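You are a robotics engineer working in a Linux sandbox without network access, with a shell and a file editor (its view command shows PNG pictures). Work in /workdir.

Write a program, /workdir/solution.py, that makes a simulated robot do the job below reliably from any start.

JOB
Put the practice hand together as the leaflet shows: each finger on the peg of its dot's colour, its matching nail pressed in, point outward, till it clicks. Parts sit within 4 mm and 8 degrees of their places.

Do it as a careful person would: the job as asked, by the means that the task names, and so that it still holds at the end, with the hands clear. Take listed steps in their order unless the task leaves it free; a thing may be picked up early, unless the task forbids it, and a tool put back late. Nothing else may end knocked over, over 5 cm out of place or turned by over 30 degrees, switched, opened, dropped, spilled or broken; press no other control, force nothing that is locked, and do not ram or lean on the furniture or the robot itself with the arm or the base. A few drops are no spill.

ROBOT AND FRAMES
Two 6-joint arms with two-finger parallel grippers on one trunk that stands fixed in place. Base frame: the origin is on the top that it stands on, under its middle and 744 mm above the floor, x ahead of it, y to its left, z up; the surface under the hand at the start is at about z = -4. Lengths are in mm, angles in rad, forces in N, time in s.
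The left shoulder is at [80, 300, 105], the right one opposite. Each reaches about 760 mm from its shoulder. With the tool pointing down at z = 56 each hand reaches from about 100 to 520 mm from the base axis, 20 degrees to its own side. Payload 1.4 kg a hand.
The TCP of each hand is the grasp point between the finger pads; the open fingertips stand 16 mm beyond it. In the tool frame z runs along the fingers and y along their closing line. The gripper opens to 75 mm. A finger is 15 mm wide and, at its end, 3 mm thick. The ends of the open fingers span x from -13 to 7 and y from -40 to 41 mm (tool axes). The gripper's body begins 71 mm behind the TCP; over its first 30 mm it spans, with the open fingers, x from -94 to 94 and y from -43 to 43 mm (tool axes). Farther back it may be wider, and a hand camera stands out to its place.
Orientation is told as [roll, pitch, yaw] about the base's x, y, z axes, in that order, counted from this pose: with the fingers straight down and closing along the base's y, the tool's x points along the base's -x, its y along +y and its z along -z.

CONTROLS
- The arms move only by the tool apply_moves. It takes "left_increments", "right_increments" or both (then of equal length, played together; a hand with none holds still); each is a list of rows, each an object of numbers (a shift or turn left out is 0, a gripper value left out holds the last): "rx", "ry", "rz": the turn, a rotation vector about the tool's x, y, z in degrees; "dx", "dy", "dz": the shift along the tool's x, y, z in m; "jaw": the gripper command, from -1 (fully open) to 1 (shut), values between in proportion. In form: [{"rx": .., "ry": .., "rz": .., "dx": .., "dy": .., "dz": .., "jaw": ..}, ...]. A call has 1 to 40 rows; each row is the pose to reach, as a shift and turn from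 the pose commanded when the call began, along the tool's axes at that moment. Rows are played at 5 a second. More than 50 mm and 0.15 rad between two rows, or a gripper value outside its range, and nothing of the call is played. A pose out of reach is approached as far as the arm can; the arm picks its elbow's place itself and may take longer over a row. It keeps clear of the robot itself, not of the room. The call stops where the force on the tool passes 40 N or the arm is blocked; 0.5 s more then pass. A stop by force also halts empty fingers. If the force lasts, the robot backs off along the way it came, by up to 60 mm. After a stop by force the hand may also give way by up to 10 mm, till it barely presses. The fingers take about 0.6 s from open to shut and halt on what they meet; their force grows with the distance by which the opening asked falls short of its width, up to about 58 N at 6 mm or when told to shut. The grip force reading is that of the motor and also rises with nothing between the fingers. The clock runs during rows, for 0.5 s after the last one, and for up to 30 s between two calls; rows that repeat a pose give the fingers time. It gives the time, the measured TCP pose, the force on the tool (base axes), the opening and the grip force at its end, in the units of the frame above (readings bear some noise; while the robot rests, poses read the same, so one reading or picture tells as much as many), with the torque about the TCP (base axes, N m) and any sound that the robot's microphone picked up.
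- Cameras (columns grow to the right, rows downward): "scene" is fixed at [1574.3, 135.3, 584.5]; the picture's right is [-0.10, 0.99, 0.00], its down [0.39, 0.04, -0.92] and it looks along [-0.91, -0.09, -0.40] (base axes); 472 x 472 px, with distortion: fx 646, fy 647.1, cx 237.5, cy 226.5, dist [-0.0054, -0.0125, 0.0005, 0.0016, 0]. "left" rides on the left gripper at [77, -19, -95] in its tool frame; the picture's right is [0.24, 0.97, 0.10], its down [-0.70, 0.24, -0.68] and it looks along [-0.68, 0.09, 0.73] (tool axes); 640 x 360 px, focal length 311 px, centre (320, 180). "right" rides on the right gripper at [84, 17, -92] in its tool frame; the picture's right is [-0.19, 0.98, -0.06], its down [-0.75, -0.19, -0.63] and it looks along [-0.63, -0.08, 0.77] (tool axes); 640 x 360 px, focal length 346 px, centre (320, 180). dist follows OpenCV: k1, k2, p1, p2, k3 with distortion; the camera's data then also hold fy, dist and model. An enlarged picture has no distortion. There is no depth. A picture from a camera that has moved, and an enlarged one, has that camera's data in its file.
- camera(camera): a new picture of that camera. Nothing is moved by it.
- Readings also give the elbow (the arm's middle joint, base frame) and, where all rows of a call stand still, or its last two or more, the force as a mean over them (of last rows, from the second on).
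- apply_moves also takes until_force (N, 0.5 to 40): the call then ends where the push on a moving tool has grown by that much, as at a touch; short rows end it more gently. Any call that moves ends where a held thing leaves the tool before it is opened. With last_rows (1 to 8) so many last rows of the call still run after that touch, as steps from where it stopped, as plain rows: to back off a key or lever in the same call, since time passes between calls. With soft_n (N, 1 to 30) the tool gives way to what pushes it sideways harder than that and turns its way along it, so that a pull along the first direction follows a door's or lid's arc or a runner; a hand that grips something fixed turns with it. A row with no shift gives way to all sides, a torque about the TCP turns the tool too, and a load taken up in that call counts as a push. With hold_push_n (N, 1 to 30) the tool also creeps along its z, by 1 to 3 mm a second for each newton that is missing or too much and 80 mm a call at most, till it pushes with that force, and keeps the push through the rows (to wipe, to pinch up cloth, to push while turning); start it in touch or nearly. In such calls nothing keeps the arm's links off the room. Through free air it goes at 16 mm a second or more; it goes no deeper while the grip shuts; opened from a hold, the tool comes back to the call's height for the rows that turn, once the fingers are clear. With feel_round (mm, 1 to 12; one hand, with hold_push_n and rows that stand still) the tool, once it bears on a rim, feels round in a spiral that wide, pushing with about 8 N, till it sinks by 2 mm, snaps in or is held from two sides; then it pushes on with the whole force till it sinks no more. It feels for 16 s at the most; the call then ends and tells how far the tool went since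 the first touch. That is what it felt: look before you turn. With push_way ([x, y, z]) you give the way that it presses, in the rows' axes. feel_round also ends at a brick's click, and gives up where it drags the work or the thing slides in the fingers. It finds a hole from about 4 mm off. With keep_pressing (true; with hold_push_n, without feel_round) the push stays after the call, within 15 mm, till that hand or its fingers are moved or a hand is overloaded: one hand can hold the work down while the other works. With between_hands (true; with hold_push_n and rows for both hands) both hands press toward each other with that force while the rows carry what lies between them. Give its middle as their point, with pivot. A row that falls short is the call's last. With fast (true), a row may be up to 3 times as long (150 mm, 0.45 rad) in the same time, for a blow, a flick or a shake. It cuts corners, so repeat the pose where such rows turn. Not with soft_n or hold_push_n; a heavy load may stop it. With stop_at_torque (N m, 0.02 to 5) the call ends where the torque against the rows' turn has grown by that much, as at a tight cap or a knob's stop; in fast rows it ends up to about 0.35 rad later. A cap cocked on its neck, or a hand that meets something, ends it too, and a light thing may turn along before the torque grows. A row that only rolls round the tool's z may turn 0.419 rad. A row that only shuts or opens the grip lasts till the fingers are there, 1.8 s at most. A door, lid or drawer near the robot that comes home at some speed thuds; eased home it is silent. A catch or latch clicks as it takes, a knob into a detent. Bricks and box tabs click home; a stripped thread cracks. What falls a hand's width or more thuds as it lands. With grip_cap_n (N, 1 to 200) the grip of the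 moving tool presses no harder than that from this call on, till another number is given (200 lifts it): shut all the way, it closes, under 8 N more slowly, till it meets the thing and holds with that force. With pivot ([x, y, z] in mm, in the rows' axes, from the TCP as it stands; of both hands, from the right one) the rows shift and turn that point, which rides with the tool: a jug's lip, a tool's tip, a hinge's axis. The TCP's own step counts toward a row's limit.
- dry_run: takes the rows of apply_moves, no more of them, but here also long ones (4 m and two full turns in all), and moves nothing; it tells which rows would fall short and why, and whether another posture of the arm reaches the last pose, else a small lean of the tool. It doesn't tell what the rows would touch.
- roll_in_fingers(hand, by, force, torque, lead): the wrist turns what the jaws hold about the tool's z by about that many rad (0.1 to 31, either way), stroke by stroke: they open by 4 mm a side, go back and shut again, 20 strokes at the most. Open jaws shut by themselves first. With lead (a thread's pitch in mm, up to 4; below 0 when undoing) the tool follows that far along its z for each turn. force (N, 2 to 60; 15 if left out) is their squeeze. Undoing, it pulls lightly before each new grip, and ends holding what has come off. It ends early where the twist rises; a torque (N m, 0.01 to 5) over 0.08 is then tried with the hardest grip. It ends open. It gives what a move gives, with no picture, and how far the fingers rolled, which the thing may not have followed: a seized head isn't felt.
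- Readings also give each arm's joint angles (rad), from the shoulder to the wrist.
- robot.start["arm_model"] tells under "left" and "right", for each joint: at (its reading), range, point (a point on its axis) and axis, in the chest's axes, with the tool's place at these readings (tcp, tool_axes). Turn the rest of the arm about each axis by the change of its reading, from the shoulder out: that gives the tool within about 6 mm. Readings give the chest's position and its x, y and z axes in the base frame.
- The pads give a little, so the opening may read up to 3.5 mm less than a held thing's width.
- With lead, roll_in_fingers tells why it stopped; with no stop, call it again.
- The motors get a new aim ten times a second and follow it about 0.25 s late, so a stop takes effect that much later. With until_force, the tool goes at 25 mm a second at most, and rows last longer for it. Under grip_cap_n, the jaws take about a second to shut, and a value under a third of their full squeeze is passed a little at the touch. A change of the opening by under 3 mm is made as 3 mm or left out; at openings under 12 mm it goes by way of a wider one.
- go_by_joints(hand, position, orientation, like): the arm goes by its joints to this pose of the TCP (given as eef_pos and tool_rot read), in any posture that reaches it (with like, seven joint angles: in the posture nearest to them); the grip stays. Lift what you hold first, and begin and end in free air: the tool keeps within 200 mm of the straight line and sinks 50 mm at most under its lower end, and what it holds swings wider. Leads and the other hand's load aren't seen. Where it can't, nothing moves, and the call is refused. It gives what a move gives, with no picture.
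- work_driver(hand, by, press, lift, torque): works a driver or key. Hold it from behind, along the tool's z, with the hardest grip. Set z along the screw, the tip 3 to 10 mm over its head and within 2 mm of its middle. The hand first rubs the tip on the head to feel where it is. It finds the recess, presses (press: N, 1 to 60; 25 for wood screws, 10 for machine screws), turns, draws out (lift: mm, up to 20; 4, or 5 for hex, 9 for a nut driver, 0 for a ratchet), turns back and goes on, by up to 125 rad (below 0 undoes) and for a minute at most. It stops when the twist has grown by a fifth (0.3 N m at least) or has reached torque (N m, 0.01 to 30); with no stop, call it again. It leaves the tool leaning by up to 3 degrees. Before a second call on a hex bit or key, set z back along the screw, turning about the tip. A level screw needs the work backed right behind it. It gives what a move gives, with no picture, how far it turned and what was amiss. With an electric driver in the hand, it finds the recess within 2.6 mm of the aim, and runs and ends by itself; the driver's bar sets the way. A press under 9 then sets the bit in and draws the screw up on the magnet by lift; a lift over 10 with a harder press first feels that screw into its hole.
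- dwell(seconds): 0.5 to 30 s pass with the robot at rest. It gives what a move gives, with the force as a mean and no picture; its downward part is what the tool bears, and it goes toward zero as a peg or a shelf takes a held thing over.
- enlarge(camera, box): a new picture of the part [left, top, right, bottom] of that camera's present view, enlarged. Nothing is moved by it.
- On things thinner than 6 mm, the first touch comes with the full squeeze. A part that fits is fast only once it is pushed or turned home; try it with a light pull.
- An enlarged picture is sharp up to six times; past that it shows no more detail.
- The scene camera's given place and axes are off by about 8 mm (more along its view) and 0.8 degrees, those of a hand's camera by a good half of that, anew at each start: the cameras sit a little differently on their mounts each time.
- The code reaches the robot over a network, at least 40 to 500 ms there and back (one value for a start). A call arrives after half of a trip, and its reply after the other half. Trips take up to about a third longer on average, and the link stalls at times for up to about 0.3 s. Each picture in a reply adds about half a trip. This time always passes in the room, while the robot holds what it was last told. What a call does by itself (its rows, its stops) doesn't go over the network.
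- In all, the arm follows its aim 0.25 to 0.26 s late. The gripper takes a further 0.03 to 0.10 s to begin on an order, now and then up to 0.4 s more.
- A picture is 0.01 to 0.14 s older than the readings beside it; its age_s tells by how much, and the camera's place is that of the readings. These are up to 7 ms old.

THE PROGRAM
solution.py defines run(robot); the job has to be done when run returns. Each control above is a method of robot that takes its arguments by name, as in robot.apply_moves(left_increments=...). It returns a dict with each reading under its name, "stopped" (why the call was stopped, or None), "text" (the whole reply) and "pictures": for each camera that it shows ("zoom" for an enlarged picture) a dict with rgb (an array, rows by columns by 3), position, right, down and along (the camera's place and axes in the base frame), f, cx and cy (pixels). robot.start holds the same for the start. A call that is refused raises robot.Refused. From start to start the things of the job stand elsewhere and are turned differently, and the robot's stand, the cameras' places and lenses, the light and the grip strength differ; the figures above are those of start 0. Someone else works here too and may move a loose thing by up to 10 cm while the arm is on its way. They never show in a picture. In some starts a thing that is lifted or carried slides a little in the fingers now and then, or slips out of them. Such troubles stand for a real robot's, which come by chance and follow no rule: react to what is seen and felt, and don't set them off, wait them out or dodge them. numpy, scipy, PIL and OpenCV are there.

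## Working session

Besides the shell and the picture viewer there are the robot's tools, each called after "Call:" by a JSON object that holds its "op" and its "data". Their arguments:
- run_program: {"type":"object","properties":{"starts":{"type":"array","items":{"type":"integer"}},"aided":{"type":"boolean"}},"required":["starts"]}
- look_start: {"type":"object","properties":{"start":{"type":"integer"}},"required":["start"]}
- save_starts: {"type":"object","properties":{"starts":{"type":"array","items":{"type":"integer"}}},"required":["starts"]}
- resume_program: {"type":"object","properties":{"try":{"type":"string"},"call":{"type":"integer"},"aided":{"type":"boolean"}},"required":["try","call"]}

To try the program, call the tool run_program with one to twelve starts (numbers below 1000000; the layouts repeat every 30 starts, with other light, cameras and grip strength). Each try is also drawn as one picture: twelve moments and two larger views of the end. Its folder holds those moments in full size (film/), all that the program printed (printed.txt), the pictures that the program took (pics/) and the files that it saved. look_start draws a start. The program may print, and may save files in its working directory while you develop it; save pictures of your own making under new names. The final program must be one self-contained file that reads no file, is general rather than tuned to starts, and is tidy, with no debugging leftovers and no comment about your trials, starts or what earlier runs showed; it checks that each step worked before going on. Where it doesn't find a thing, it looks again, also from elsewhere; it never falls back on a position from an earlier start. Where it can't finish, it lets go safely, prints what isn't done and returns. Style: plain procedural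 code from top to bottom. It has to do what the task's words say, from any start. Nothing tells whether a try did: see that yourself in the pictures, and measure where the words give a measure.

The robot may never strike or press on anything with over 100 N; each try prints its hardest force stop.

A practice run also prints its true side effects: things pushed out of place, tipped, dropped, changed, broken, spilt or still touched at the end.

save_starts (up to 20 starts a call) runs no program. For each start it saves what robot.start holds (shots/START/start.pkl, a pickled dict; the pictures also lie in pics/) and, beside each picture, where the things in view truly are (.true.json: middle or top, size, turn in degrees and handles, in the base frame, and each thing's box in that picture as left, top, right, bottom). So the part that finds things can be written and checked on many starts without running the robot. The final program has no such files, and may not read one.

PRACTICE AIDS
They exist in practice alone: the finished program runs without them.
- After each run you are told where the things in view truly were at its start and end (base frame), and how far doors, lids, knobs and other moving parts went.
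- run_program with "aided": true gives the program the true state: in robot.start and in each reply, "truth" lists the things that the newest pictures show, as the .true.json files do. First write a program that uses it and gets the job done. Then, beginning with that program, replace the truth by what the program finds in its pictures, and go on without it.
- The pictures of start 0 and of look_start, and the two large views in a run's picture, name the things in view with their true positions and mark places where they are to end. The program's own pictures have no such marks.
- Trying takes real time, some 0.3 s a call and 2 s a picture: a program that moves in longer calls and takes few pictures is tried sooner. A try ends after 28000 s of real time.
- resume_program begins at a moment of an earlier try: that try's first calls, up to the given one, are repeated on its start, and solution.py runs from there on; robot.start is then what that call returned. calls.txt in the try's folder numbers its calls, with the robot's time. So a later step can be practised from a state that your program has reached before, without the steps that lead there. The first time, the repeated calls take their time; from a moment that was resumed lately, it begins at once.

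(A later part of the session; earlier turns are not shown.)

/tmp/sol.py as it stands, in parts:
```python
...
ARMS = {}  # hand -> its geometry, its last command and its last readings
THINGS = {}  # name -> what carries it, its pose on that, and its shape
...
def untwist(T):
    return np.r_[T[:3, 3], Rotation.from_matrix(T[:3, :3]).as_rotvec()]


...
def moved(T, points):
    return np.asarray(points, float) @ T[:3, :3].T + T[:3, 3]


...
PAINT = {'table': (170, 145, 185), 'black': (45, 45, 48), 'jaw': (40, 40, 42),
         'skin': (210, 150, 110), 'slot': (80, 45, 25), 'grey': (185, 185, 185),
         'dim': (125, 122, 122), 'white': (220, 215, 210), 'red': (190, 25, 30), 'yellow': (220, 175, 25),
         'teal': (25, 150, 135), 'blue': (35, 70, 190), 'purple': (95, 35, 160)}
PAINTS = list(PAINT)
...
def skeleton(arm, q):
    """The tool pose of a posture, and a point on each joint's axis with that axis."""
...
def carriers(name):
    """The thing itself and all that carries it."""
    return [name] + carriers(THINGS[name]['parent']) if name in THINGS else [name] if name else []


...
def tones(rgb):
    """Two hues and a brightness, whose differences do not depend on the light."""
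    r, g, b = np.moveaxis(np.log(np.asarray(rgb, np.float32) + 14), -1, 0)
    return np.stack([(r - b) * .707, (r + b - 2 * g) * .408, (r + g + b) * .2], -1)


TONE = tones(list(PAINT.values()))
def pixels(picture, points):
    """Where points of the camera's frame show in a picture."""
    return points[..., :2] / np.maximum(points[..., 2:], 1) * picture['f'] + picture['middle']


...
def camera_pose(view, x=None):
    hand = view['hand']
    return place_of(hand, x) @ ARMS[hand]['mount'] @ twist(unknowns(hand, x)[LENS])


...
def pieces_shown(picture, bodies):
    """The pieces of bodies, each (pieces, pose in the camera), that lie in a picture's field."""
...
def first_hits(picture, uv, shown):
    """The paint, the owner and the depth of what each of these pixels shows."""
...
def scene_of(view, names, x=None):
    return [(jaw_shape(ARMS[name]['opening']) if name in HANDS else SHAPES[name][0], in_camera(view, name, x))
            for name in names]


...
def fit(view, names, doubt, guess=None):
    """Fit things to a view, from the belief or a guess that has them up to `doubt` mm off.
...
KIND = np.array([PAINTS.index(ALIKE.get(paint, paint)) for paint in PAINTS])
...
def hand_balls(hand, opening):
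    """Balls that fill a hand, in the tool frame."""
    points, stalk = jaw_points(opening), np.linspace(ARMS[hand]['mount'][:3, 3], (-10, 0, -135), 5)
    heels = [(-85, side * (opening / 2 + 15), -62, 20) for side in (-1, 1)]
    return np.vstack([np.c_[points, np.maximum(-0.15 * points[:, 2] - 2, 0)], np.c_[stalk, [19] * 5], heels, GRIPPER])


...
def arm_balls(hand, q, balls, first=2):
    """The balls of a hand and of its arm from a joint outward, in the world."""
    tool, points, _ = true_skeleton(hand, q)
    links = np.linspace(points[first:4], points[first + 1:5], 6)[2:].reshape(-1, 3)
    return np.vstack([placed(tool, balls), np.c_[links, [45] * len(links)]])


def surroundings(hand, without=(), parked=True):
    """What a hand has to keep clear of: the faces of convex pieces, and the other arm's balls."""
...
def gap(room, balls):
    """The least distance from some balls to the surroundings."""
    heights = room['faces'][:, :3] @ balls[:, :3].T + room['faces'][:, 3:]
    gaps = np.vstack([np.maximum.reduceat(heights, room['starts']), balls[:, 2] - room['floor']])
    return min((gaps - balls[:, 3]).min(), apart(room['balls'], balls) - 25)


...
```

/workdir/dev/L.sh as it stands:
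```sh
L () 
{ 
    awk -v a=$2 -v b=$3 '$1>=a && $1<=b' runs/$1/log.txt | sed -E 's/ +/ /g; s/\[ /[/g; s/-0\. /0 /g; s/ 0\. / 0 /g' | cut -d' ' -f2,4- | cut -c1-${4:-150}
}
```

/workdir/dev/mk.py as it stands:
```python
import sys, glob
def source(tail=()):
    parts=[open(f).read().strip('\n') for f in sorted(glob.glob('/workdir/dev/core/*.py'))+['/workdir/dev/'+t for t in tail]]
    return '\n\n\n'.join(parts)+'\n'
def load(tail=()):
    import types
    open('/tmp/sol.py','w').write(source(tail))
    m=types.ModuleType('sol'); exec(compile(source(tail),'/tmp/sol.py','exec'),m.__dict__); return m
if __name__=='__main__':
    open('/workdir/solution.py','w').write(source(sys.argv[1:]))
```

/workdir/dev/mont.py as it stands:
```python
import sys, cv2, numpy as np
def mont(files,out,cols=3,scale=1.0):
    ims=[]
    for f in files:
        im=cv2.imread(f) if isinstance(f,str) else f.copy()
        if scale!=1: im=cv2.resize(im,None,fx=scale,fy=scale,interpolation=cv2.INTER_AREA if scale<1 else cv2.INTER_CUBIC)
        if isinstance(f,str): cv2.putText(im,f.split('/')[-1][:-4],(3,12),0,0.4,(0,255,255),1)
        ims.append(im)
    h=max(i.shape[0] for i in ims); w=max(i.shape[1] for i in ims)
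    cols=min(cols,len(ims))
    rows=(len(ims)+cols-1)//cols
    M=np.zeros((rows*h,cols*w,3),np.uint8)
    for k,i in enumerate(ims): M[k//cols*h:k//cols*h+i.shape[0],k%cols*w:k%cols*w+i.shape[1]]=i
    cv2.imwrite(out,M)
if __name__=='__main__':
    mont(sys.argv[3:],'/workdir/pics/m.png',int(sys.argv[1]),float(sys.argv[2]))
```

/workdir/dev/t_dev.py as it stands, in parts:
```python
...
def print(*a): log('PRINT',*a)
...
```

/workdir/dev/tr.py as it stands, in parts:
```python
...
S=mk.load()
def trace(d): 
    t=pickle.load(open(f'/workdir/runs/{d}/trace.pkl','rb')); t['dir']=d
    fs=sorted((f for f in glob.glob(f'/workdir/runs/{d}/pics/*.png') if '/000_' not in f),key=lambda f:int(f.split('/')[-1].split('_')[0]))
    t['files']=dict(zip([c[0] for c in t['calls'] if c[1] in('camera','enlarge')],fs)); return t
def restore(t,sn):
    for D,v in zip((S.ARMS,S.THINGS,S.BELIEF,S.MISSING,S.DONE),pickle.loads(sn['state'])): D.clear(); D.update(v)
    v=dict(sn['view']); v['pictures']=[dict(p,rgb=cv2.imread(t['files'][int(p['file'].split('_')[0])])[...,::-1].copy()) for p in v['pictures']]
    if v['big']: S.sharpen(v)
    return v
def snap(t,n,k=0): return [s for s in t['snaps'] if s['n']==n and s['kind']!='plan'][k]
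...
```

```bash
cd /workdir/dev; cat > tk.py <<'E'
# crops around a thing's true place with the kinds map: tk.py RUN "truth name" n...
import sys,cv2,numpy as np
from tr import *
t=trace(sys.argv[1]); ims=[]
pal=np.array(list(S.PAINT.values())+[(0,0,0)],np.uint8)
for n in map(int,sys.argv[3:]):
    sn=[s for s in t['snaps'] if s['n']==n and s['kind']!='plan' and s['view']['big']][0]; v=restore(t,sn)
    tr_=[x for k,x in sn['truth'].items() if sys.argv[2] in k][0]; p=v['pictures'][0]
    c=S.moved(np.linalg.inv(S.camera_pose(v)),np.r_[tr_['middle'][:2],12]); uv=S.pixels(p,c); z=320/(130*p['f']/c[2])
    M=np.c_[z*np.eye(2),160-z*uv]
    ims+=[np.vstack([cv2.warpAffine(i,M,(320,320),flags=cv2.INTER_NEAREST) for i in (p['rgb'],pal[v['kinds']])])]
cv2.imwrite('/workdir/pics/m.png',np.hstack(ims)[...,::-1])
E
python3 tk.py 022_start67 "middle finger" 318 354 366 379 544
```

```text
Traceback (most recent call last):
  File "/workdir/dev/tk.py", line 9, in <module>
    c=S.moved(np.linalg.inv(S.camera_pose(v)),np.r_[tr_['middle'][:2],12]); uv=S.pixels(p,c); z=320/(130*p['f']/c[2])
                                                    ~~~^^^^^^^^^^
KeyError: 'middle'
```

View /workdir/pics/m.png

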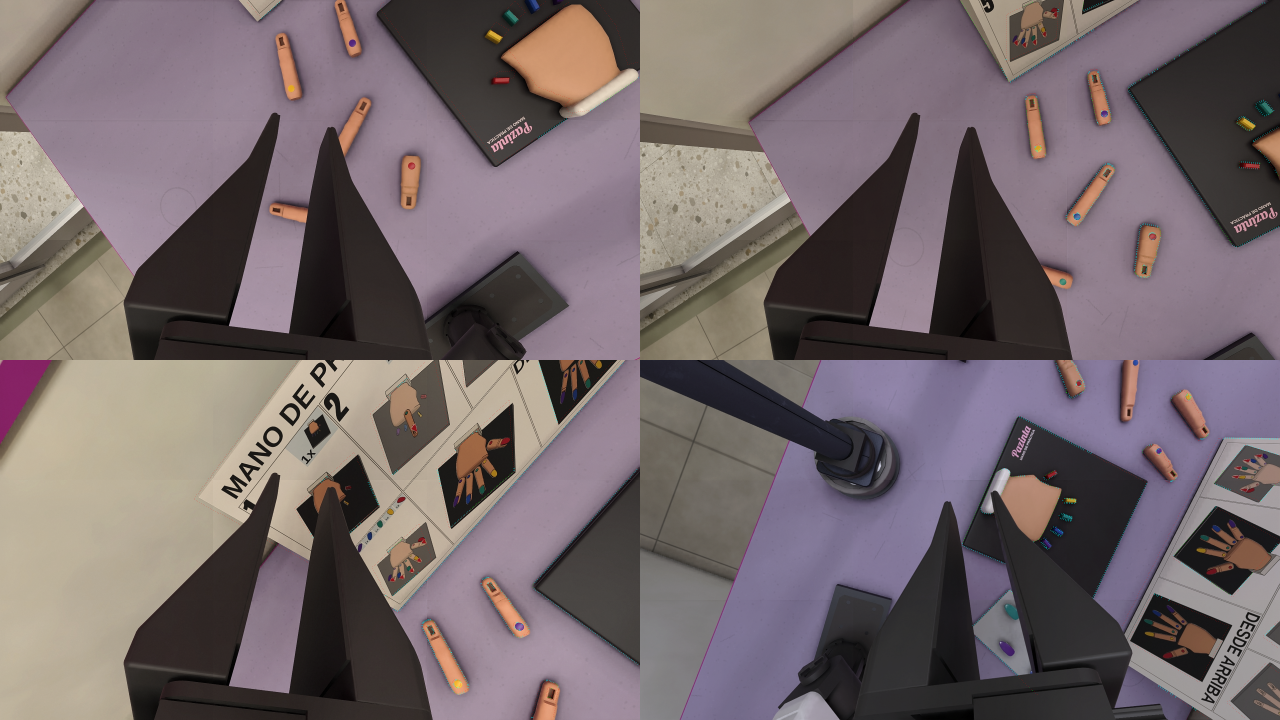

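```bash
cd /workdir/dev; python3 - <<'E'
import pickle
t=pickle.load(open('/workdir/runs/022_start67/trace.pkl','rb'))
print(list(t['snaps'][5]['truth'].values())[0])
last=None
for n,k,kw,r in t['calls']:
    for x in r.get('truth') or []:
        if 'middle finger' in x['name']:
            v={a:b for a,b in x.items() if a not in('name','box','boxes','box_px','size','size_mm','camera','picture')}
            s=str(list(v.values())[:3])
            if s!=last and n<730: print(n,s[:100])
            last=s
E
```

```text
{'name': 'practice hand board', 'centre': [311.0, 23.0, 19.0], 'size': [217.0, 242.0, 55.0], 'yaw': 85.0, 'tilt': 0, 'foot_top_z': [-8.0, 46.0], 'n': 19}
1 [[316.0, 364.0, 2.0], 128.0, 0]
558 [[316.0, 364.0, 2.0], 128.0, 1]
559 [[315.0, 363.0, 36.0], 128.0, 1]
562 [[132.0, -62.0, 48.0], -2.0, 6]
565 [[132.0, -61.0, 22.0], -2.0, 6]
566 [[132.0, -61.0, 13.0], -2.0, 6]
567 [[131.0, -62.0, 9.0], -2.0, 6]
568 [[131.0, -61.0, 7.0], -2.0, 6]
569 [[131.0, -60.0, 2.0], -2.0, 0]
587 [[131.0, -61.0, 36.0], -2.0, 1]
591 [[347.0, 85.0, 370.0], -18.0, 98]
592 [[345.0, 61.0, 356.0], -61.0, 103]
612 [[344.0, 61.0, 355.0], -60.0, 103]
618 [[114.0, -104.0, 40.0], -171.0, 176]
621 [[114.0, -104.0, 20.0], -172.0, 176]
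622 [[114.0, -104.0, 7.0], -172.0, 176]
623 [[115.0, -103.0, 2.0], -171.0, 176]
624 [[115.0, -103.0, 1.0], -171.0, 176]
625 [[115.0, -102.0, 0.0], -171.0, 175]
659 [[115.0, -103.0, 0.0], -172.0, 175]
660 [[114.0, -104.0, 35.0], -172.0, 175]
664 [[339.0, 53.0, 270.0], 173.0, 76]
685 [[340.0, 53.0, 270.0], 173.0, 76]
691 [[116.0, -39.0, 46.0], 14.0, 6]
692 [[108.0, -38.0, 41.0], 1.0, 0]
695 [[108.0, -40.0, 19.0], 1.0, 1]
696 [[108.0, -39.0, 11.0], 1.0, 1]
697 [[108.0, -37.0, 4.0], 1.0, 1]
698 [[108.0, -38.0, 2.0], 1.0, 1]
699 [[109.0, -38.0, 2.0], 1.0, 0]
716 [[108.0, -38.0, 2.0], 1.0, 0]
717 [[108.0, -38.0, 35.0], 1.0, 0]
720 [[359.0, 20.0, 55.0], 89.0, 0]
725 [[361.0, 18.0, 41.0], 89.0, 0]
726 [[360.0, 19.0, 36.0], 89.0, 0]
727 [[361.0, 18.0, 36.0], 89.0, 0]
729 [[360.0, 19.0, 32.0], 89.0, 0]
```

```bash
cd /workdir/dev; sed -i "s/tr_\['middle'\]/tr_['centre']/" tk.py; python3 tk.py 022_start67 "middle finger" 318 354 366 379 544
```

```text
(no output)
```

View /workdir/pics/m.png

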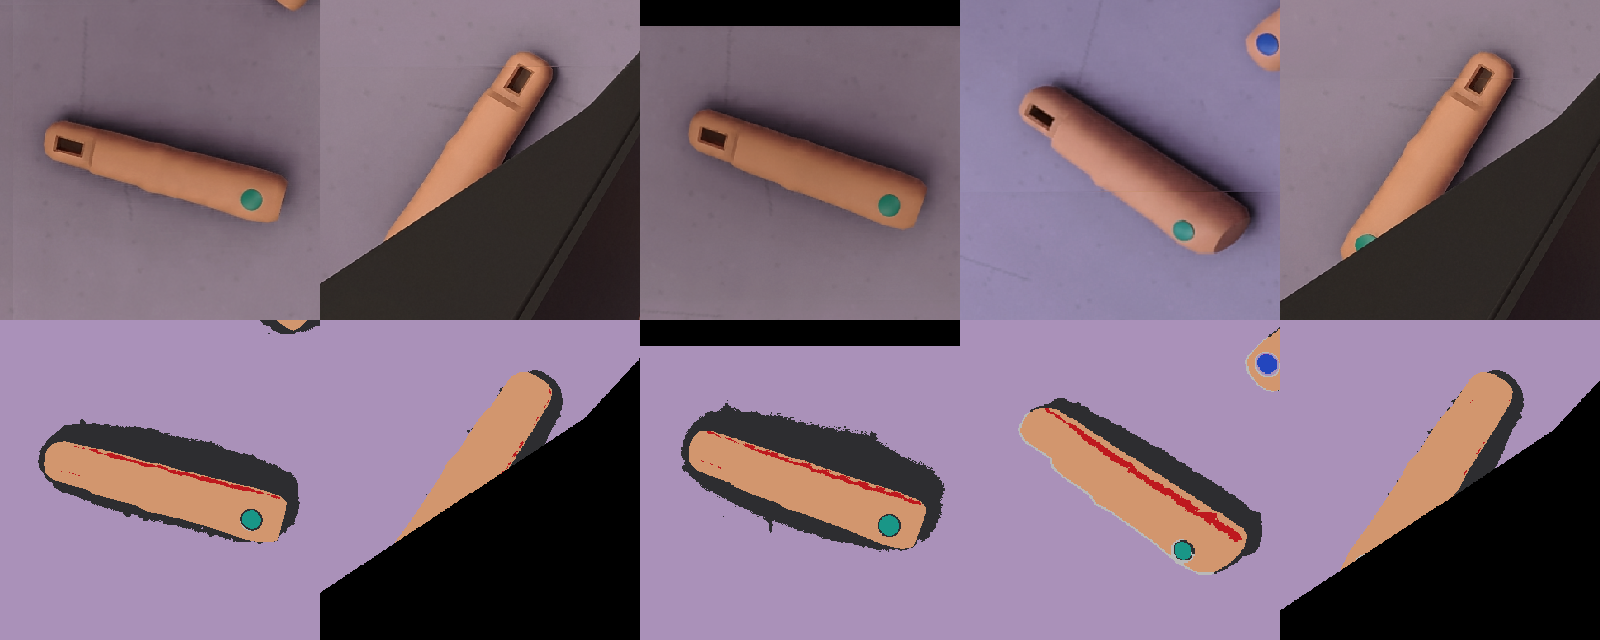

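```bash
cd /workdir/dev; cat > tc.py <<'E'
# labelled colour samples from well-fitted overviews
import sys,cv2,numpy as np,pickle,os
from tr import *
out=[]; rng=np.random.default_rng(0)
for d in sys.argv[2:]:
    t=trace(d); ns=sorted({s['n'] for s in t['snaps'] if s['kind']!='plan' and s['view']['big'] and s['n']>50})
    for n in list(rng.permutation(ns[:-1])[:7])+ns[-1:]:
        sn=[s for s in t['snaps'] if s['n']==n and s['kind']!='plan' and s['view']['big']][-1]; v=restore(t,sn); p=v['pictures'][0]
        names=[k for k in S.THINGS if k not in S.MISSING and S.carriers(k)[-1] not in S.HANDS]
        good=[k for k,s in S.fit(v,names,1)[2].items() if s>(.85 if k in S.PARTS else .7)]
        order=list(dict.fromkeys(good+[*S.HANDS,*S.THINGS])); bodies=S.scene_of(v,order)
        uv=np.stack(np.meshgrid(np.arange(0,1920,2.),np.arange(0,1080,2.)),-1)
        paint,owner,_=S.first_hits(p,uv.reshape(-1,2),S.pieces_shown(p,bodies))
        lab=(paint+20*(owner+1)).reshape(540,960).astype(np.float32); K=np.ones((3,3))
        ok=(cv2.erode(lab,K)==cv2.dilate(lab,K)).ravel()&(owner>=0)&(owner<len(good))
        rgb=cv2.GaussianBlur(p['rgb'],(0,0),1.0); tone=S.tones(rgb); some,table=tone[::8,::8].reshape(-1,3),S.TONE[0]
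        for _ in range(4): table=np.average(some,0,np.exp(-(((some-table)/[.1,.07,.3])**2).sum(1))+1e-9)
        loose=np.isin(owner,[i for i,k in enumerate(good) if k in S.PARTS and S.THINGS[k]['parent'] is None]).reshape(540,960).astype(np.uint8)
        ring=((cv2.dilate(loose,np.ones((25,25)))>0)&(cv2.dilate((lab>0).astype(np.uint8),np.ones((7,7)))==0)).ravel()
        px=rgb[::2,::2].reshape(-1,3)
        for l in np.unique(lab.ravel()[ok|ring]):
            i=rng.permutation(np.flatnonzero((ok|ring)&(lab.ravel()==l)))[:150]
            out.append((d,n,order[owner[i[0]]] if l else 'table',S.PAINTS[int(l)%20],table,px[i]))
pickle.dump(out,open(sys.argv[1],'wb'))
E
export OMP_NUM_THREADS=1; cd /workdir/runs; A=$(ls -d 021_*); B=$(ls -d 022_*); cd ../dev; time (python3 tc.py /tmp/c1.pkl $A & sleep 1; python3 tc.py /tmp/c2.pkl $B; wait)
```

```text
real	2m47.087s
user	4m47.929s
sys	0m22.379s
```

```bash
cd /workdir/dev; cat > tc2.py <<'E'
import pickle,numpy as np,mk,cv2
S=mk.load(); np.set_printoptions(precision=2,suppress=True,linewidth=200)
D=pickle.load(open('/tmp/c1.pkl','rb'))+pickle.load(open('/tmp/c2.pkl','rb'))
D=[d for d in D if d[2]!='leaflet']
key=[d[3]+'/'+d[2].split()[-1] for d in D]; keys=sorted(set(key))
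X=np.vstack([S.tones(d[5])-(d[4]-S.TONE[0])*[.5,.3,1] for d in D]); G=np.concatenate([[keys.index(k)]*len(d[5]) for k,d in zip(key,D)])
RGB=np.vstack([d[5] for d in D]); TB=np.vstack([np.tile(d[4]-(d[4]-S.TONE[0])*[.5,.3,1],(len(d[5]),1)) for d in D]); I=np.concatenate([[i]*len(d[5]) for i,d in enumerate(D)])
if __name__=='__main__':
    im=np.full((800,1600,3),255,np.uint8); rng=np.random.default_rng(0)
    idx=rng.permutation(np.concatenate([rng.permutation(np.flatnonzero(G==g))[:6000 if 'skin/f' in keys[g] else 1500] for g in range(len(keys))]))
    for i in idx:
        c=S.PAINT[keys[G[i]].split('/')[0]]; a,b,l=X[i]
        cv2.circle(im,(int(400+a*230),int(480-b*300)),1,c,-1)
        if keys[G[i]].split('/')[0] in('skin','slot','red','yellow'): cv2.circle(im,(int(800+(l-1.6)*400),int(480-b*300)),1,c,-1)
    for a,b,l in np.vstack([S.TONE,S.tones(np.array([S.PAINT[c] for c in S.COLOURS])*.85+55)]): cv2.drawMarker(im,(int(400+a*230),int(480-b*300)),(0,200,0),0,12,2); cv2.drawMarker(im,(int(800+(l-1.6)*400),int(480-b*300)),(0,200,0),0,12,2) if a>.3 else 0
    cv2.imwrite('/workdir/pics/m.png',im[...,::-1]); print({k:int((G==g).sum()) for g,k in enumerate(keys)})
E
python3 tc2.py
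```

```text
{'black/board': 16800, 'blue/board': 7631, 'blue/finger': 3325, 'blue/nail': 3750, 'grey/holder': 7650, 'purple/board': 7873, 'purple/finger': 3062, 'purple/nail': 4050, 'red/board': 7729, 'red/finger': 3451, 'red/nail': 3900, 'skin/board': 13977, 'skin/finger': 34884, 'slot/finger': 9571, 'table/table': 8700, 'teal/board': 7028, 'teal/finger': 3548, 'teal/nail': 4008, 'white/board': 11648, 'white/nail': 10, 'yellow/board': 7753, 'yellow/finger': 2678, 'yellow/nail': 4200}
```

View /workdir/pics/m.png

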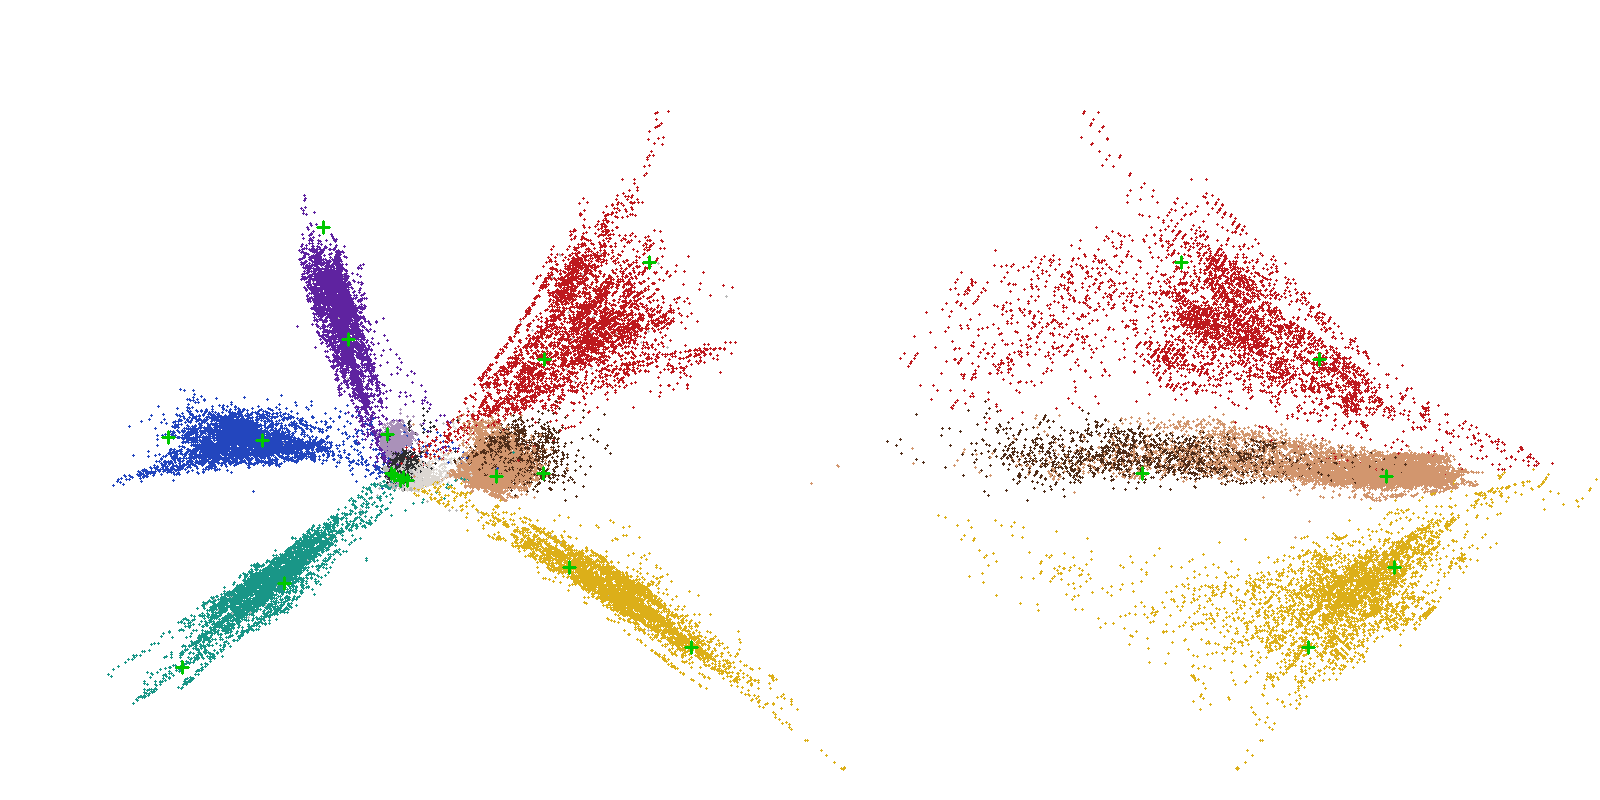

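```bash
cd /workdir/dev; python3 - <<'E'
from tc2 import *
from scipy.spatial.distance import cdist
def show(title,pred):
    print('--',title)
    o=[]
    for g,k in enumerate(keys):
        if k in('white/nail',) or ('board' in k and k.split('/')[0] in S.COLOURS): continue
        p=pred[G==g]; c=np.bincount(p,minlength=14)/len(p); t=S.KIND[S.PAINTS.index(k.split('/')[0])]
        per=np.array([(p[I[G==g]==i]==t).mean() for i in np.unique(I[G==g])])
        viv=np.array([(np.isin(p[I[G==g]==i],S.VIVID)&(p[I[G==g]==i]!=t)).mean() for i in np.unique(I[G==g])])
        o.append('%s %.0f (p5 %.0f; foreign max %.0f)'%(k,100*c[t],100*np.percentile(per,5),100*viv.max()))
    print('; '.join(o))
def near(P,dims):
    d=cdist(X[:,dims],P[:,dims]); d[:,0]=np.linalg.norm((X-TB)[:,dims],axis=1); return d.argmin(1)
gl=S.tones(np.array([S.PAINT[c] for c in S.COLOURS])*.85+55); K=np.r_[S.KIND,S.VIVID]
show('now',K[near(np.vstack([S.TONE,gl]),[0,1,2])])
for mul,add,slot in((.85,55,(80,45,25)),(.75,70,(80,42,28)),(.7,85,(80,42,28))):
    gl=S.tones(np.array([S.PAINT[c] for c in S.COLOURS])*mul+add); T=S.TONE.copy(); T[4]=S.tones(slot)
    h=K[near(np.vstack([T,gl]),[0,1])]; N=[0,1,2,5,6,7]; n=S.KIND[np.array(N)[near(S.TONE[N],[0,1,2])]]
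    show(str((mul,add)),np.where(np.isin(h,N),n,h))
E
```

```text
-- now
black/board 99 (p5 96; foreign max 0); blue/finger 92 (p5 62; foreign max 4); blue/nail 91 (p5 76; foreign max 0); grey/holder 77 (p5 53; foreign max 19); purple/finger 95 (p5 73; foreign max 0); purple/nail 85 (p5 65; foreign max 0); red/finger 96 (p5 81; foreign max 0); red/nail 89 (p5 74; foreign max 0); skin/board 97 (p5 85; foreign max 0); skin/finger 99 (p5 95; foreign max 13); slot/finger 100 (p5 100; foreign max 0); table/table 75 (p5 32; foreign max 0); teal/finger 95 (p5 78; foreign max 0); teal/nail 88 (p5 69; foreign max 0); white/board 74 (p5 3; foreign max 0); yellow/finger 96 (p5 83; foreign max 0); yellow/nail 88 (p5 71; foreign max 0)
-- (0.85, 55)
black/board 99 (p5 96; foreign max 0); blue/finger 93 (p5 60; foreign max 3); blue/nail 92 (p5 76; foreign max 0); grey/holder 77 (p5 53; foreign max 19); purple/finger 95 (p5 73; foreign max 0); purple/nail 86 (p5 64; foreign max 0); red/finger 97 (p5 89; foreign max 0); red/nail 89 (p5 75; foreign max 0); skin/board 98 (p5 89; foreign max 0); skin/finger 100 (p5 98; foreign max 1); slot/finger 99 (p5 100; foreign max 25); table/table 75 (p5 32; foreign max 0); teal/finger 95 (p5 78; foreign max 0); teal/nail 88 (p5 69; foreign max 0); white/board 74 (p5 3; foreign max 0); yellow/finger 95 (p5 80; foreign max 0); yellow/nail 88 (p5 71; foreign max 0)
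-- (0.75, 70)
black/board 99 (p5 96; foreign max 0); blue/finger 94 (p5 64; foreign max 4); blue/nail 93 (p5 80; foreign max 1); grey/holder 77 (p5 53; foreign max 19); purple/finger 98 (p5 90; foreign max 0); purple/nail 87 (p5 66; foreign max 0); red/finger 97 (p5 87; foreign max 0); red/nail 91 (p5 79; foreign max 0); skin/board 98 (p5 89; foreign max 0); skin/finger 100 (p5 97; foreign max 4); slot/finger 99 (p5 98; foreign max 18); table/table 75 (p5 32; foreign max 0); teal/finger 97 (p5 88; foreign max 0); teal/nail 90 (p5 73; foreign max 0); white/board 74 (p5 3; foreign max 0); yellow/finger 98 (p5 91; foreign max 0); yellow/nail 90 (p5 72; foreign max 0)
-- (0.7, 85)
black/board 99 (p5 96; foreign max 1); blue/finger 94 (p5 64; foreign max 9); blue/nail 94 (p5 82; foreign max 1); grey/holder 77 (p5 53; foreign max 20); purple/finger 99 (p5 96; foreign max 1); purple/nail 88 (p5 68; foreign max 0); red/finger 94 (p5 51; foreign max 0); red/nail 93 (p5 81; foreign max 0); skin/board 98 (p5 89; foreign max 1); skin/finger 98 (p5 87; foreign max 35); slot/finger 99 (p5 97; foreign max 49); table/table 75 (p5 32; foreign max 0); teal/finger 97 (p5 90; foreign max 0); teal/nail 91 (p5 74; foreign max 0); white/board 74 (p5 3; foreign max 0); yellow/finger 100 (p5 97; foreign max 0); yellow/nail 91 (p5 74; foreign max 0)
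```

```bash
cd /workdir; . dev/L.sh; grep -n "STEP pick yellow nail" runs/022_start67/log.txt | cut -c1-110 | head -6; n=$(grep "STEP pick yellow nail" runs/022_start67/log.txt | head -1 | awk '{print $1}'); L 022_start67 $n $((n+32)); echo; L 022_start81 450 467; echo; L 022_start79 470 489; cat dev/calls.py
```

```text
561:1000 1347.8 STEP pick yellow nail right [ 0.  -2.6  6.5] p0 r0 k0 t holder
567:1018 1373.2 STEP pick yellow nail right [ 0.  -2.7  7.2] p-8 r0 k0 t holder
573:1035 1390.6 STEP pick yellow nail right [ 0.  -2.6  7.3] p8 r0 k0 t holder
579:1052 1408.1 STEP pick yellow nail right [ 0.  -2.6  7.6] p16 r0 k0 t holder
585:1069 1425.1 STEP pick yellow nail right [ 0.  -2.6  6.5] p0 r0 k0 t holder
591:1086 1442.4 STEP pick yellow nail right [ 0.  -2.7  7.2] p-8 r0 k0 t holder
1347.8 r bln:99 bob:95 yef:93 puf:100 blf:100 ten:98 tef:100 cam [0 -0.1 0.4] [0.2 -0.4 0.9 0.2 -0.3 -0.5]
1347.8 blue nail [0.2 -0.4 0.9 0.2 -0.3 -0.5] 2
1347.8 pick yellow nail right [0. -2.6 6.5] p0 r0 k0 t holder
1359.0 r yen:97 cam [0.1 -0.1 0 ] [1.1 0.3 0 0. 0 0.2]
1363.2 18.0 +0 [-2.8 -0.6 -2.5] [-0.9 -0.9 0.1] lag [9. 56. -80. 71. -17. -3.]
1363.2 r yen:97 cam [0 0 0.1] [-0.7 -0.9 0 0. 0 0.3]
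1371.2 0.0 +4 [-0.7 -0.1 -2. ] [-1. -1.3 0 ] lag [11. 53. -73. 73. -20. -6.]
1371.2 something is in the way of the right hand
1373.2 pick yellow nail right [0. -2.7 7.2] p-8 r0 k0 t holder
1376.3 r yen:95 cam [0. 0 0.] [0.3 0.4 0 0. 0 -0.2]
1380.5 18.0 +0 [-1.6 -0.4 -1.3] [-1.1 -1.3 0 ] lag [10. 64. -86. 78. -15. -4.]
1380.5 r yen:97 cam [0 0 0.] [-0.4 -0.8 0 0 0 0.1]

450 measure r bln:97 bob:98 yef:95 puf:96 ref:87 tef:100 blf:99 ten:98 cam [0 -0.1 0 ] [0.2 -0.2 0.6 0.4 -0.3 -0.8]
450 SEATED blue nail [0.2 -0.2 0.6 0.4 -0.3 -0.8] 2
450 STEP pick yellow nail right [0. -2.3 6.4] p8 r0 k0 t holder
454 measure r yen:84 cam [0.9 0 0.3] [6.4 -2.8 0 0. 0 -0.5]
457 lower 18.0 +0 [-0.4 0.2 0.3] [0.2 0 0.1] lag [-3. -2. -5. 0 -1. 2.]
459 measure r yen:89 cam [-0.1 -0.1 0.1] [-1.4 0.6 0 0. 0 -0.4]
466 lower 0.0 +4 [-0.1 -0.5 -2.1] [-0.1 0.2 0 ] lag [1. -2. -4. 4. 1. -1.]
466 PRINT something is in the way of the right hand
467 STEP pick yellow nail right [0. -2.3 6.4] p8 r0 k0 t holder

471 measure r bln:92 cam [0. 0.4 0.7] [-0.3 -0.5 0.2 0.3 -0.1 -0.3]
471 STEP pick blue nail right [0. -2.6 6.9] p-8 r0 k0 r None
476 measure r bln:100 cam [0. -0.3 -0.1] [-0.2 -1.4 0.4 0 0 -0.2]
479 lower 18.0 +0 [0.6 -0.2 0.8] [0 0.2 0 ] lag [3. 3. 5. -5. -9. -6.]
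481 measure r bln:100 cam [0 0 0.] [0.1 -0.1 0 0 0 0 ]
488 lower 0.0 +4 [0.1 0.2 3.2] [-0.2 0.2 0.1] lag [2. 30. 21. -33. -2. -1.]
488 PRINT something is in the way of the right hand
489 STEP pick blue nail left [0. -2.5 7.2] p-16 r0 k0 r None
import sys,pickle,numpy as np
np.set_printoptions(precision=1,suppress=True,linewidth=200)
t=pickle.load(open(f'/workdir/runs/{sys.argv[1]}/trace.pkl','rb'))
for n,k,kw,r in t['calls']:
    if int(sys.argv[2])<=n<=int(sys.argv[3]) and k not in('enlarge',):
        h=r.get('hand'); tr=[(x['name'].replace('practice ','').replace('false ',''),[int(v) for v in x['centre']],int(x.get('yaw',0)),x.get('tilt')) for x in r.get('truth') or [] if any(a in x['name'] for a in sys.argv[4:])]
        print(n,k[:3],*([h[0],r['tool'][:3,3],'w',r[h+'_grip_width'],'F',r[h+'_wrist_force']] if h else []),*tr)
```

```bash
cd /workdir; python3 - <<'E'
import pickle,numpy as np
np.set_printoptions(precision=2,suppress=True,linewidth=200)
t=pickle.load(open('runs/022_start67/trace.pkl','rb'))
for n,k,kw,r in t['calls']:
    if 994<=n<=1004 and 'cmd' in r:
        rows=kw[r['hand']+'_increments']
        print(n,r['hand'],len(rows),r['clock'],r['q'],((r['cmd']-r['q'])*1000).round(),r['right_wrist_force'])
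        if abs(r['cmd']-r['q']).max()>.05 and n<1003: print(r['text'][:200]); print(np.array([list(x.values()) for x in rows])*[1000,1000,1000,1,1,1])
E
python3 dev/calls.py 022_start79 460 489 "blue f" | cut -c1-130; python3 dev/tr.py 022_start79 1 476 481
```

```text
994 right 6 1337.7 [ 0.94  0.44  1.49  1.06 -0.26  1.96] [ -1.  91.  56.  71. 138.  -0.] [0.1, 1.0, 17.7]
clock: 1337.7
left_eef_pos: [332.4, 355.3, 368.7]
left_tool_rot: [0.002, -0.892, 0.202]
left_wrist_force: [0.4, -1.5, 1.4]
left_wrist_torque: [-0.03, 0.02, 0.04]
left_grip_width: 50.2
left_gripper_for
[[ -3.85   2.53   4.18  -0.66  -0.99  -0.17]
 [ -7.71   5.13   8.25  -1.32  -1.98  -0.34]
 [-11.6    7.79  12.24  -1.98  -2.97  -0.49]
 [-15.49  10.52  16.12  -2.64  -3.96  -0.62]
 [-19.41  13.3   19.9   -3.31  -4.96  -0.75]
 [-19.41  13.3   19.9   -3.31  -4.96  -0.75]]
995 right 20 1342.5 [ 0.94  0.43  1.48  1.06 -0.27  1.95] [ 1. 23.  6. 14. 26.  0.] [-0.2, 0.9, 4.6]
996 right 2 1344.2 [ 0.94  0.43  1.48  1.06 -0.27  1.95] [ 1. 24. 10. 10. 29.  3.] [0.5, 0.8, 0.8]
997 right 7 1346.5 [ 0.94  0.36  1.46  1.13 -0.29  1.94] [-10.  29. -75.  75.  20.  14.] [-0.7, -1.2, -1.3]
clock: 1346.5
left_eef_pos: [332.4, 355.4, 368.7]
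left_tool_rot: [0.002, -0.892, 0.202]
left_wrist_force: [0.8, -0.2, 1.4]
left_wrist_torque: [-0.03, -0.01, 0.01]
left_grip_width: 50.2
left_gripper_fo
[[  5.96  -2.23  -8.81   0.72   1.2    0.38]
 [ 11.86  -4.22 -17.77   1.44   2.4    0.78]
 [ 13.67  -4.32 -23.91   1.44   2.4    0.78]
 [ 15.49  -4.42 -30.05   1.44   2.4    0.78]
 [ 17.3   -4.52 -36.19   1.44   2.4    0.78]
 [ 19.12  -4.61 -42.33   1.44   2.4    0.78]
 [ 20.93  -4.71 -48.46   1.44   2.4    0.78]]
998 right 2 1347.8 [ 0.95  0.36  1.45  1.14 -0.3   1.94] [-11.  30. -71.  68.  23.  12.] [-0.1, -0.2, -0.2]
clock: 1347.8
left_eef_pos: [332.4, 355.3, 368.7]
left_tool_rot: [0.002, -0.892, 0.202]
left_wrist_force: [0.4, -0.5, 0.6]
left_mean force: [0.42, -0.44, 1.08]
left_wrist_torque: [0.03, -0.02, 0.02]
l
460 app ('blue nail', [194, -27, 42], 60, 13)
461 app r [166.8  -5.1  62.3] w 13.6 F [-0.5, -1.3, -0.8] ('blue nail', [173, -6, 41], 73, 15)
462 cam ('blue nail', [173, -6, 41], 73, 15)
464 app r [166.8  -4.4  38.1] w 13.6 F [1.1, 0.4, 1.7] ('blue nail', [173, -5, 17], 74, 15)
465 app r [167.   -3.9  29.3] w 13.6 F [-0.2, -0.2, 1.2] ('blue nail', [173, -5, 8], 74, 15)
466 app r [166.7  -4.1  22.6] w 13.6 F [2.0, 1.9, -0.9] ('blue nail', [173, -5, 1], 74, 15)
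467 app r [166.4  -4.2  22.1] w 13.6 F [-0.3, 0.7, 2.8] ('blue nail', [173, -5, 1], 74, 15)
468 app r [166.5  -4.1  21.9] w 22.6 F [0.3, -0.9, 1.6] ('blue nail', [173, -5, 1], 74, 15)
469 app r [166.9  -6.2  56.8] w 22.6 F [0.2, 0.0, -0.3] ('blue nail', [173, -5, 1], 74, 15)
470 cam ('blue nail', [173, -5, 1], 74, 15)
472 app r [166.3  -5.6  56.7] w 22.6 F [-0.4, 0.1, -0.4] ('blue nail', [173, -5, 1], 74, 15)
473 app ('blue nail', [173, -5, 1], 74, 15)
474 app r [163.8  -4.7  64. ] w 22.6 F [-1.7, -0.5, -1.5] ('blue nail', [173, -5, 1], 74, 15)
475 cam ('blue nail', [173, -5, 1], 74, 15)
477 app r [165.1  -3.9  53.9] w 22.6 F [0.2, 0.1, 1.3] ('blue nail', [173, -5, 1], 74, 15)
478 app r [165.9  -4.   45.6] w 22.6 F [-1.1, -3.6, 0.2] ('blue nail', [173, -5, 1], 74, 15)
479 app r [166.8  -4.5  42. ] w 22.6 F [0.4, 0.5, 2.1] ('blue nail', [173, -5, 1], 74, 15)
480 cam ('blue nail', [173, -5, 1], 74, 15)
482 app r [167.5  -4.1  32.2] w 22.6 F [-0.4, -0.2, 0.9] ('blue nail', [173, -5, 1], 74, 15)
483 app r [166.3  -4.4  27.5] w 22.6 F [-0.8, -0.7, 1.2] ('blue nail', [173, -5, 1], 74, 15)
484 app r [166.2  -4.5  26.7] w 22.3 F [-0.7, -1.1, 2.5] ('blue nail', [173, -5, 1], 74, 15)
485 app r [166.4  -4.6  26.6] w 22.3 F [-0.5, -1.4, 5.1] ('blue nail', [173, -5, 1], 74, 15)
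486 app r [165.8  -4.2  26.4] w 22.3 F [-0.2, -2.8, 5.5] ('blue nail', [173, -5, 1], 74, 15)
487 app r [166.3  -4.1  26.4] w 22.3 F [-3.0, -4.5, 5.7] ('blue nail', [173, -5, 1], 74, 15)
488 app r [166.4  -4.1  26.3] w 22.3 F [-0.4, -2.0, 8.0] ('blue nail', [173, -5, 1], 74, 15)
489 app r [164.7  -5.4  60.4] w 22.6 F [-1.9, -3.4, -1.2] ('blue nail', [173, -5, 1], 74, 15)
476 ['blue nail']
481 ['blue nail']Traceback (most recent call last):
  File "<stdin>", line 8, in <module>
ValueError: operands could not be broadcast together with shapes (2,7) (6,) 
```

View /workdir/pics/m.png

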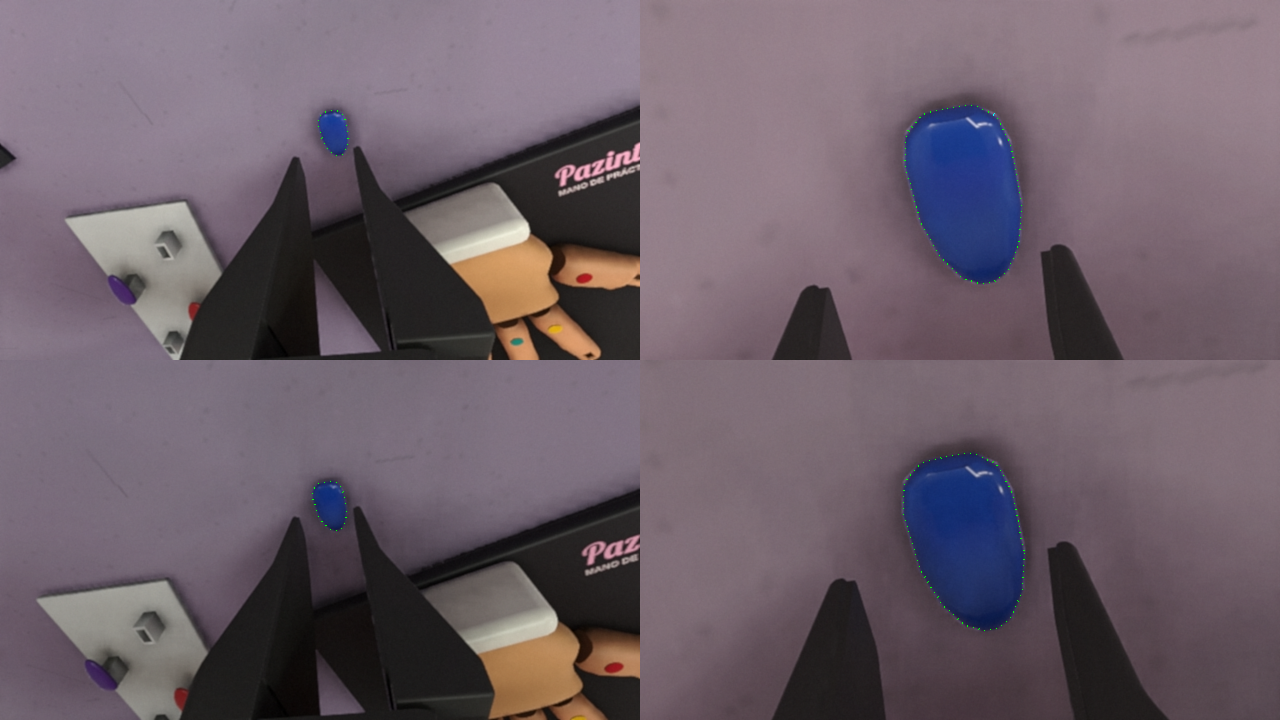

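```bash
cd /workdir/dev; python3 - <<'E'
from tr import *
t=trace('022_start79'); restore(t,snap(t,481)); r=[c for c in t['calls'] if c[0]==488][0][3]; h='right'
room=S.surroundings(h,['blue nail']); B=S.hand_balls(h,22); W=S.arm_balls(h,r['q'],B)
g=np.array([S.gap(room,w[None]) for w in W]); 
for i in [i for i in np.argsort(g) if W[i,3]>12][:3]+[np.argmin(g)]: print(W[i].round(),g[i].round(1),B[i] if i<len(B) else '')
print(r['q'],r['right_wrist_torque'],r['right_wrist_force'])
t=trace('022_start67'); restore(t,snap(t,1000)); A=S.ARMS[h]
for n,k,kw,r in t['calls']:
    if 984<=n<=1008 and 'cmd' in r:
        C,Q=S.skeleton(A,r['cmd'])[0],S.skeleton(A,r['q'])[0]
        print(n,len(kw[h+'_increments']),r['clock'],Q[:3,3].round(1),(C-Q)[:3,3].round(1),(S.untwist(C@np.linalg.inv(Q))[3:]*1000).round(),r['right_wrist_force'],r['right_grip_width'],r.get('heard') or '',[l for l in r['text'].split('\n') if not l.startswith(('left_','right_','clock','chest'))][:2])
E
```

```text
[262.  -6.  77.  20.] 5.2 [-85.  26. -62.  20.]
[253. -30. 100.  16.] 32.5 [-80.   0. -85.  16.]
[261.  -2. 101.  16.] 32.7 [-80.  30. -85.  16.]
[221.  10.  59.   4.] 3.0 [-43.88  29.46 -38.12   3.72]
[ 1.04  0.27  1.7   1.15  0.13 -1.33] [0.07, -0.45, -0.13] [-0.4, -2.0, 8.0]
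984 3 1324.2 [376.4 -13.   64.1] [ 0.1  0.5 -3.3] [-8.  1. -2.] [0.1, 0.8, 1.7] 13.8  ["right joints allow a turn about the tool's z of: [4.189, 0.0]", 'head pan, tilt: [0.117, 0.871]']
985 1 1325.2 [376.9 -11.9  56.3] [-0.3 -0.  -1.8] [-10.  -2.  -3.] [0.0, -0.6, 1.6] 13.8  ["right joints allow a turn about the tool's z of: [4.189, 0.0]", 'head pan, tilt: [0.117, 0.871]']
988 1 1327.9 [377.3 -11.2  53.1] [-0.4  0.2 -2.5] [-11.  -1.  -0.] [-0.9, -0.1, 0.3] 13.8  ["right joints allow a turn about the tool's z of: [4.189, 0.0]", 'head pan, tilt: [0.117, 0.871]']
989 1 1328.9 [376.9 -11.6  49.1] [-0.1  0.7 -1.5] [-9. -0. -0.] [-1.7, -2.8, 0.1] 13.8  ["right joints allow a turn about the tool's z of: [4.189, 0.0]", 'head pan, tilt: [0.117, 0.871]']
990 1 1329.9 [376.8 -11.4  49.1] [ 0.1  0.9 -3. ] [-8. -0.  1.] [0.7, -0.5, 1.5] 13.8  ["right joints allow a turn about the tool's z of: [4.189, 0.0]", 'head pan, tilt: [0.117, 0.871]']
991 4 1331.5 [377.5 -11.4  47.6] [-0.5  1.3 -8.5] [-7.  5.  3.] [-1.1, -0.4, 2.7] 13.8  ["right joints allow a turn about the tool's z of: [4.189, 0.0]", 'head pan, tilt: [0.117, 0.871]']
992 6 1333.5 [376.9 -11.   45.5] [ -9.3  -3.4 -21.4] [-28.  60.   8.] [-0.8, 0.3, 4.8] 13.8  ["right joints allow a turn about the tool's z of: [4.189, 0.0]", 'head pan, tilt: [0.117, 0.871]']
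993 7 1335.7 [375.9 -10.8  42.4] [-25.9 -12.2 -43. ] [-65. 151.  11.] [-0.8, -0.3, 11.4] 13.8  ["right joints allow a turn about the tool's z of: [4.189, 0.0]", 'head pan, tilt: [0.117, 0.871]']
994 6 1337.7 [374.1 -10.6  37.7] [-42.9 -22.3 -60.6] [-93. 241.   5.] [0.1, 1.0, 17.7] 13.8 snap ["right joints allow a turn about the tool's z of: [4.189, 0.0]", 'head pan, tilt: [0.117, 0.871]']
995 20 1342.5 [377.2 -10.9  41.6] [ -7.2  -2.4 -13.8] [-20.  47.   5.] [-0.2, 0.9, 4.6] 13.8  ["right joints allow a turn about the tool's z of: [4.189, 0.0]", 'head pan, tilt: [0.117, 0.871]']
996 2 1344.2 [377.6 -10.8  42.9] [ -7.6  -2.5 -15.1] [-19.  50.   7.] [0.5, 0.8, 0.8] 21.8  ["right hand out of reach, approached as far as the arm can: row 1 (row 1: the arm can't take that pose from this posture; short by 0.0 mm and 0.052 rad)", "right joints allow a turn about the tool's z of: [4.189, 0.0]"]
997 7 1346.5 [374.9 -14.   75. ] [2.9 2.3 5.2] [-16.  33.   7.] [-0.7, -1.2, -1.3] 21.8  ["right joints allow a turn about the tool's z of: [4.189, 0.0]", 'head pan, tilt: [0.117, 0.871]']
998 2 1347.8 [374.7 -14.1  76.2] [3.1 2.4 4. ] [-12.  34.   4.] [-0.1, -0.2, -0.2] 49.9  ["right joints allow a turn about the tool's z of: [4.189, 0.0]", 'head pan, tilt: [0.117, 0.871]']
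1001 2 1351.3 [375.1 -14.1  77.2] [2.7 2.4 3. ] [-15.  37.   6.] [1.1, 0.9, -0.7] 24.0  ["right joints allow a turn about the tool's z of: [4.189, 0.0]", 'head pan, tilt: [0.117, 0.871]']
1003 5 1359.0 [ 425.6 -219.4   67.7] [2.9 1.4 0.8] [-17.  50.   1.] [3.5, 0.3, 1.2] 24.0  ["right joints allow a turn about the tool's z of: [1.396, -2.793]", 'head pan, tilt: [0.117, 0.871]']
1006 2 1361.2 [ 425.8 -219.5   56.9] [ 2.3  0.2 -1.3] [-18.  53.   2.] [1.4, 0.3, 0.5] 24.0  ["right joints allow a turn about the tool's z of: [1.396, -2.793]", 'head pan, tilt: [0.117, 0.871]']
1007 1 1362.2 [ 425.  -220.6   49.4] [3.  1.2 0.1] [-24.  50.   5.] [-1.2, -0.3, 0.3] 24.0  ["right joints allow a turn about the tool's z of: [1.396, -2.793]", 'head pan, tilt: [0.117, 0.871]']
1008 1 1363.2 [ 425.4 -220.    44. ] [ 2.4  1.1 -0.7] [-23.  44.   6.] [-0.7, -1.2, 0.4] 24.0  ["right joints allow a turn about the tool's z of: [1.396, -2.793]", 'head pan, tilt: [0.117, 0.871]']
```

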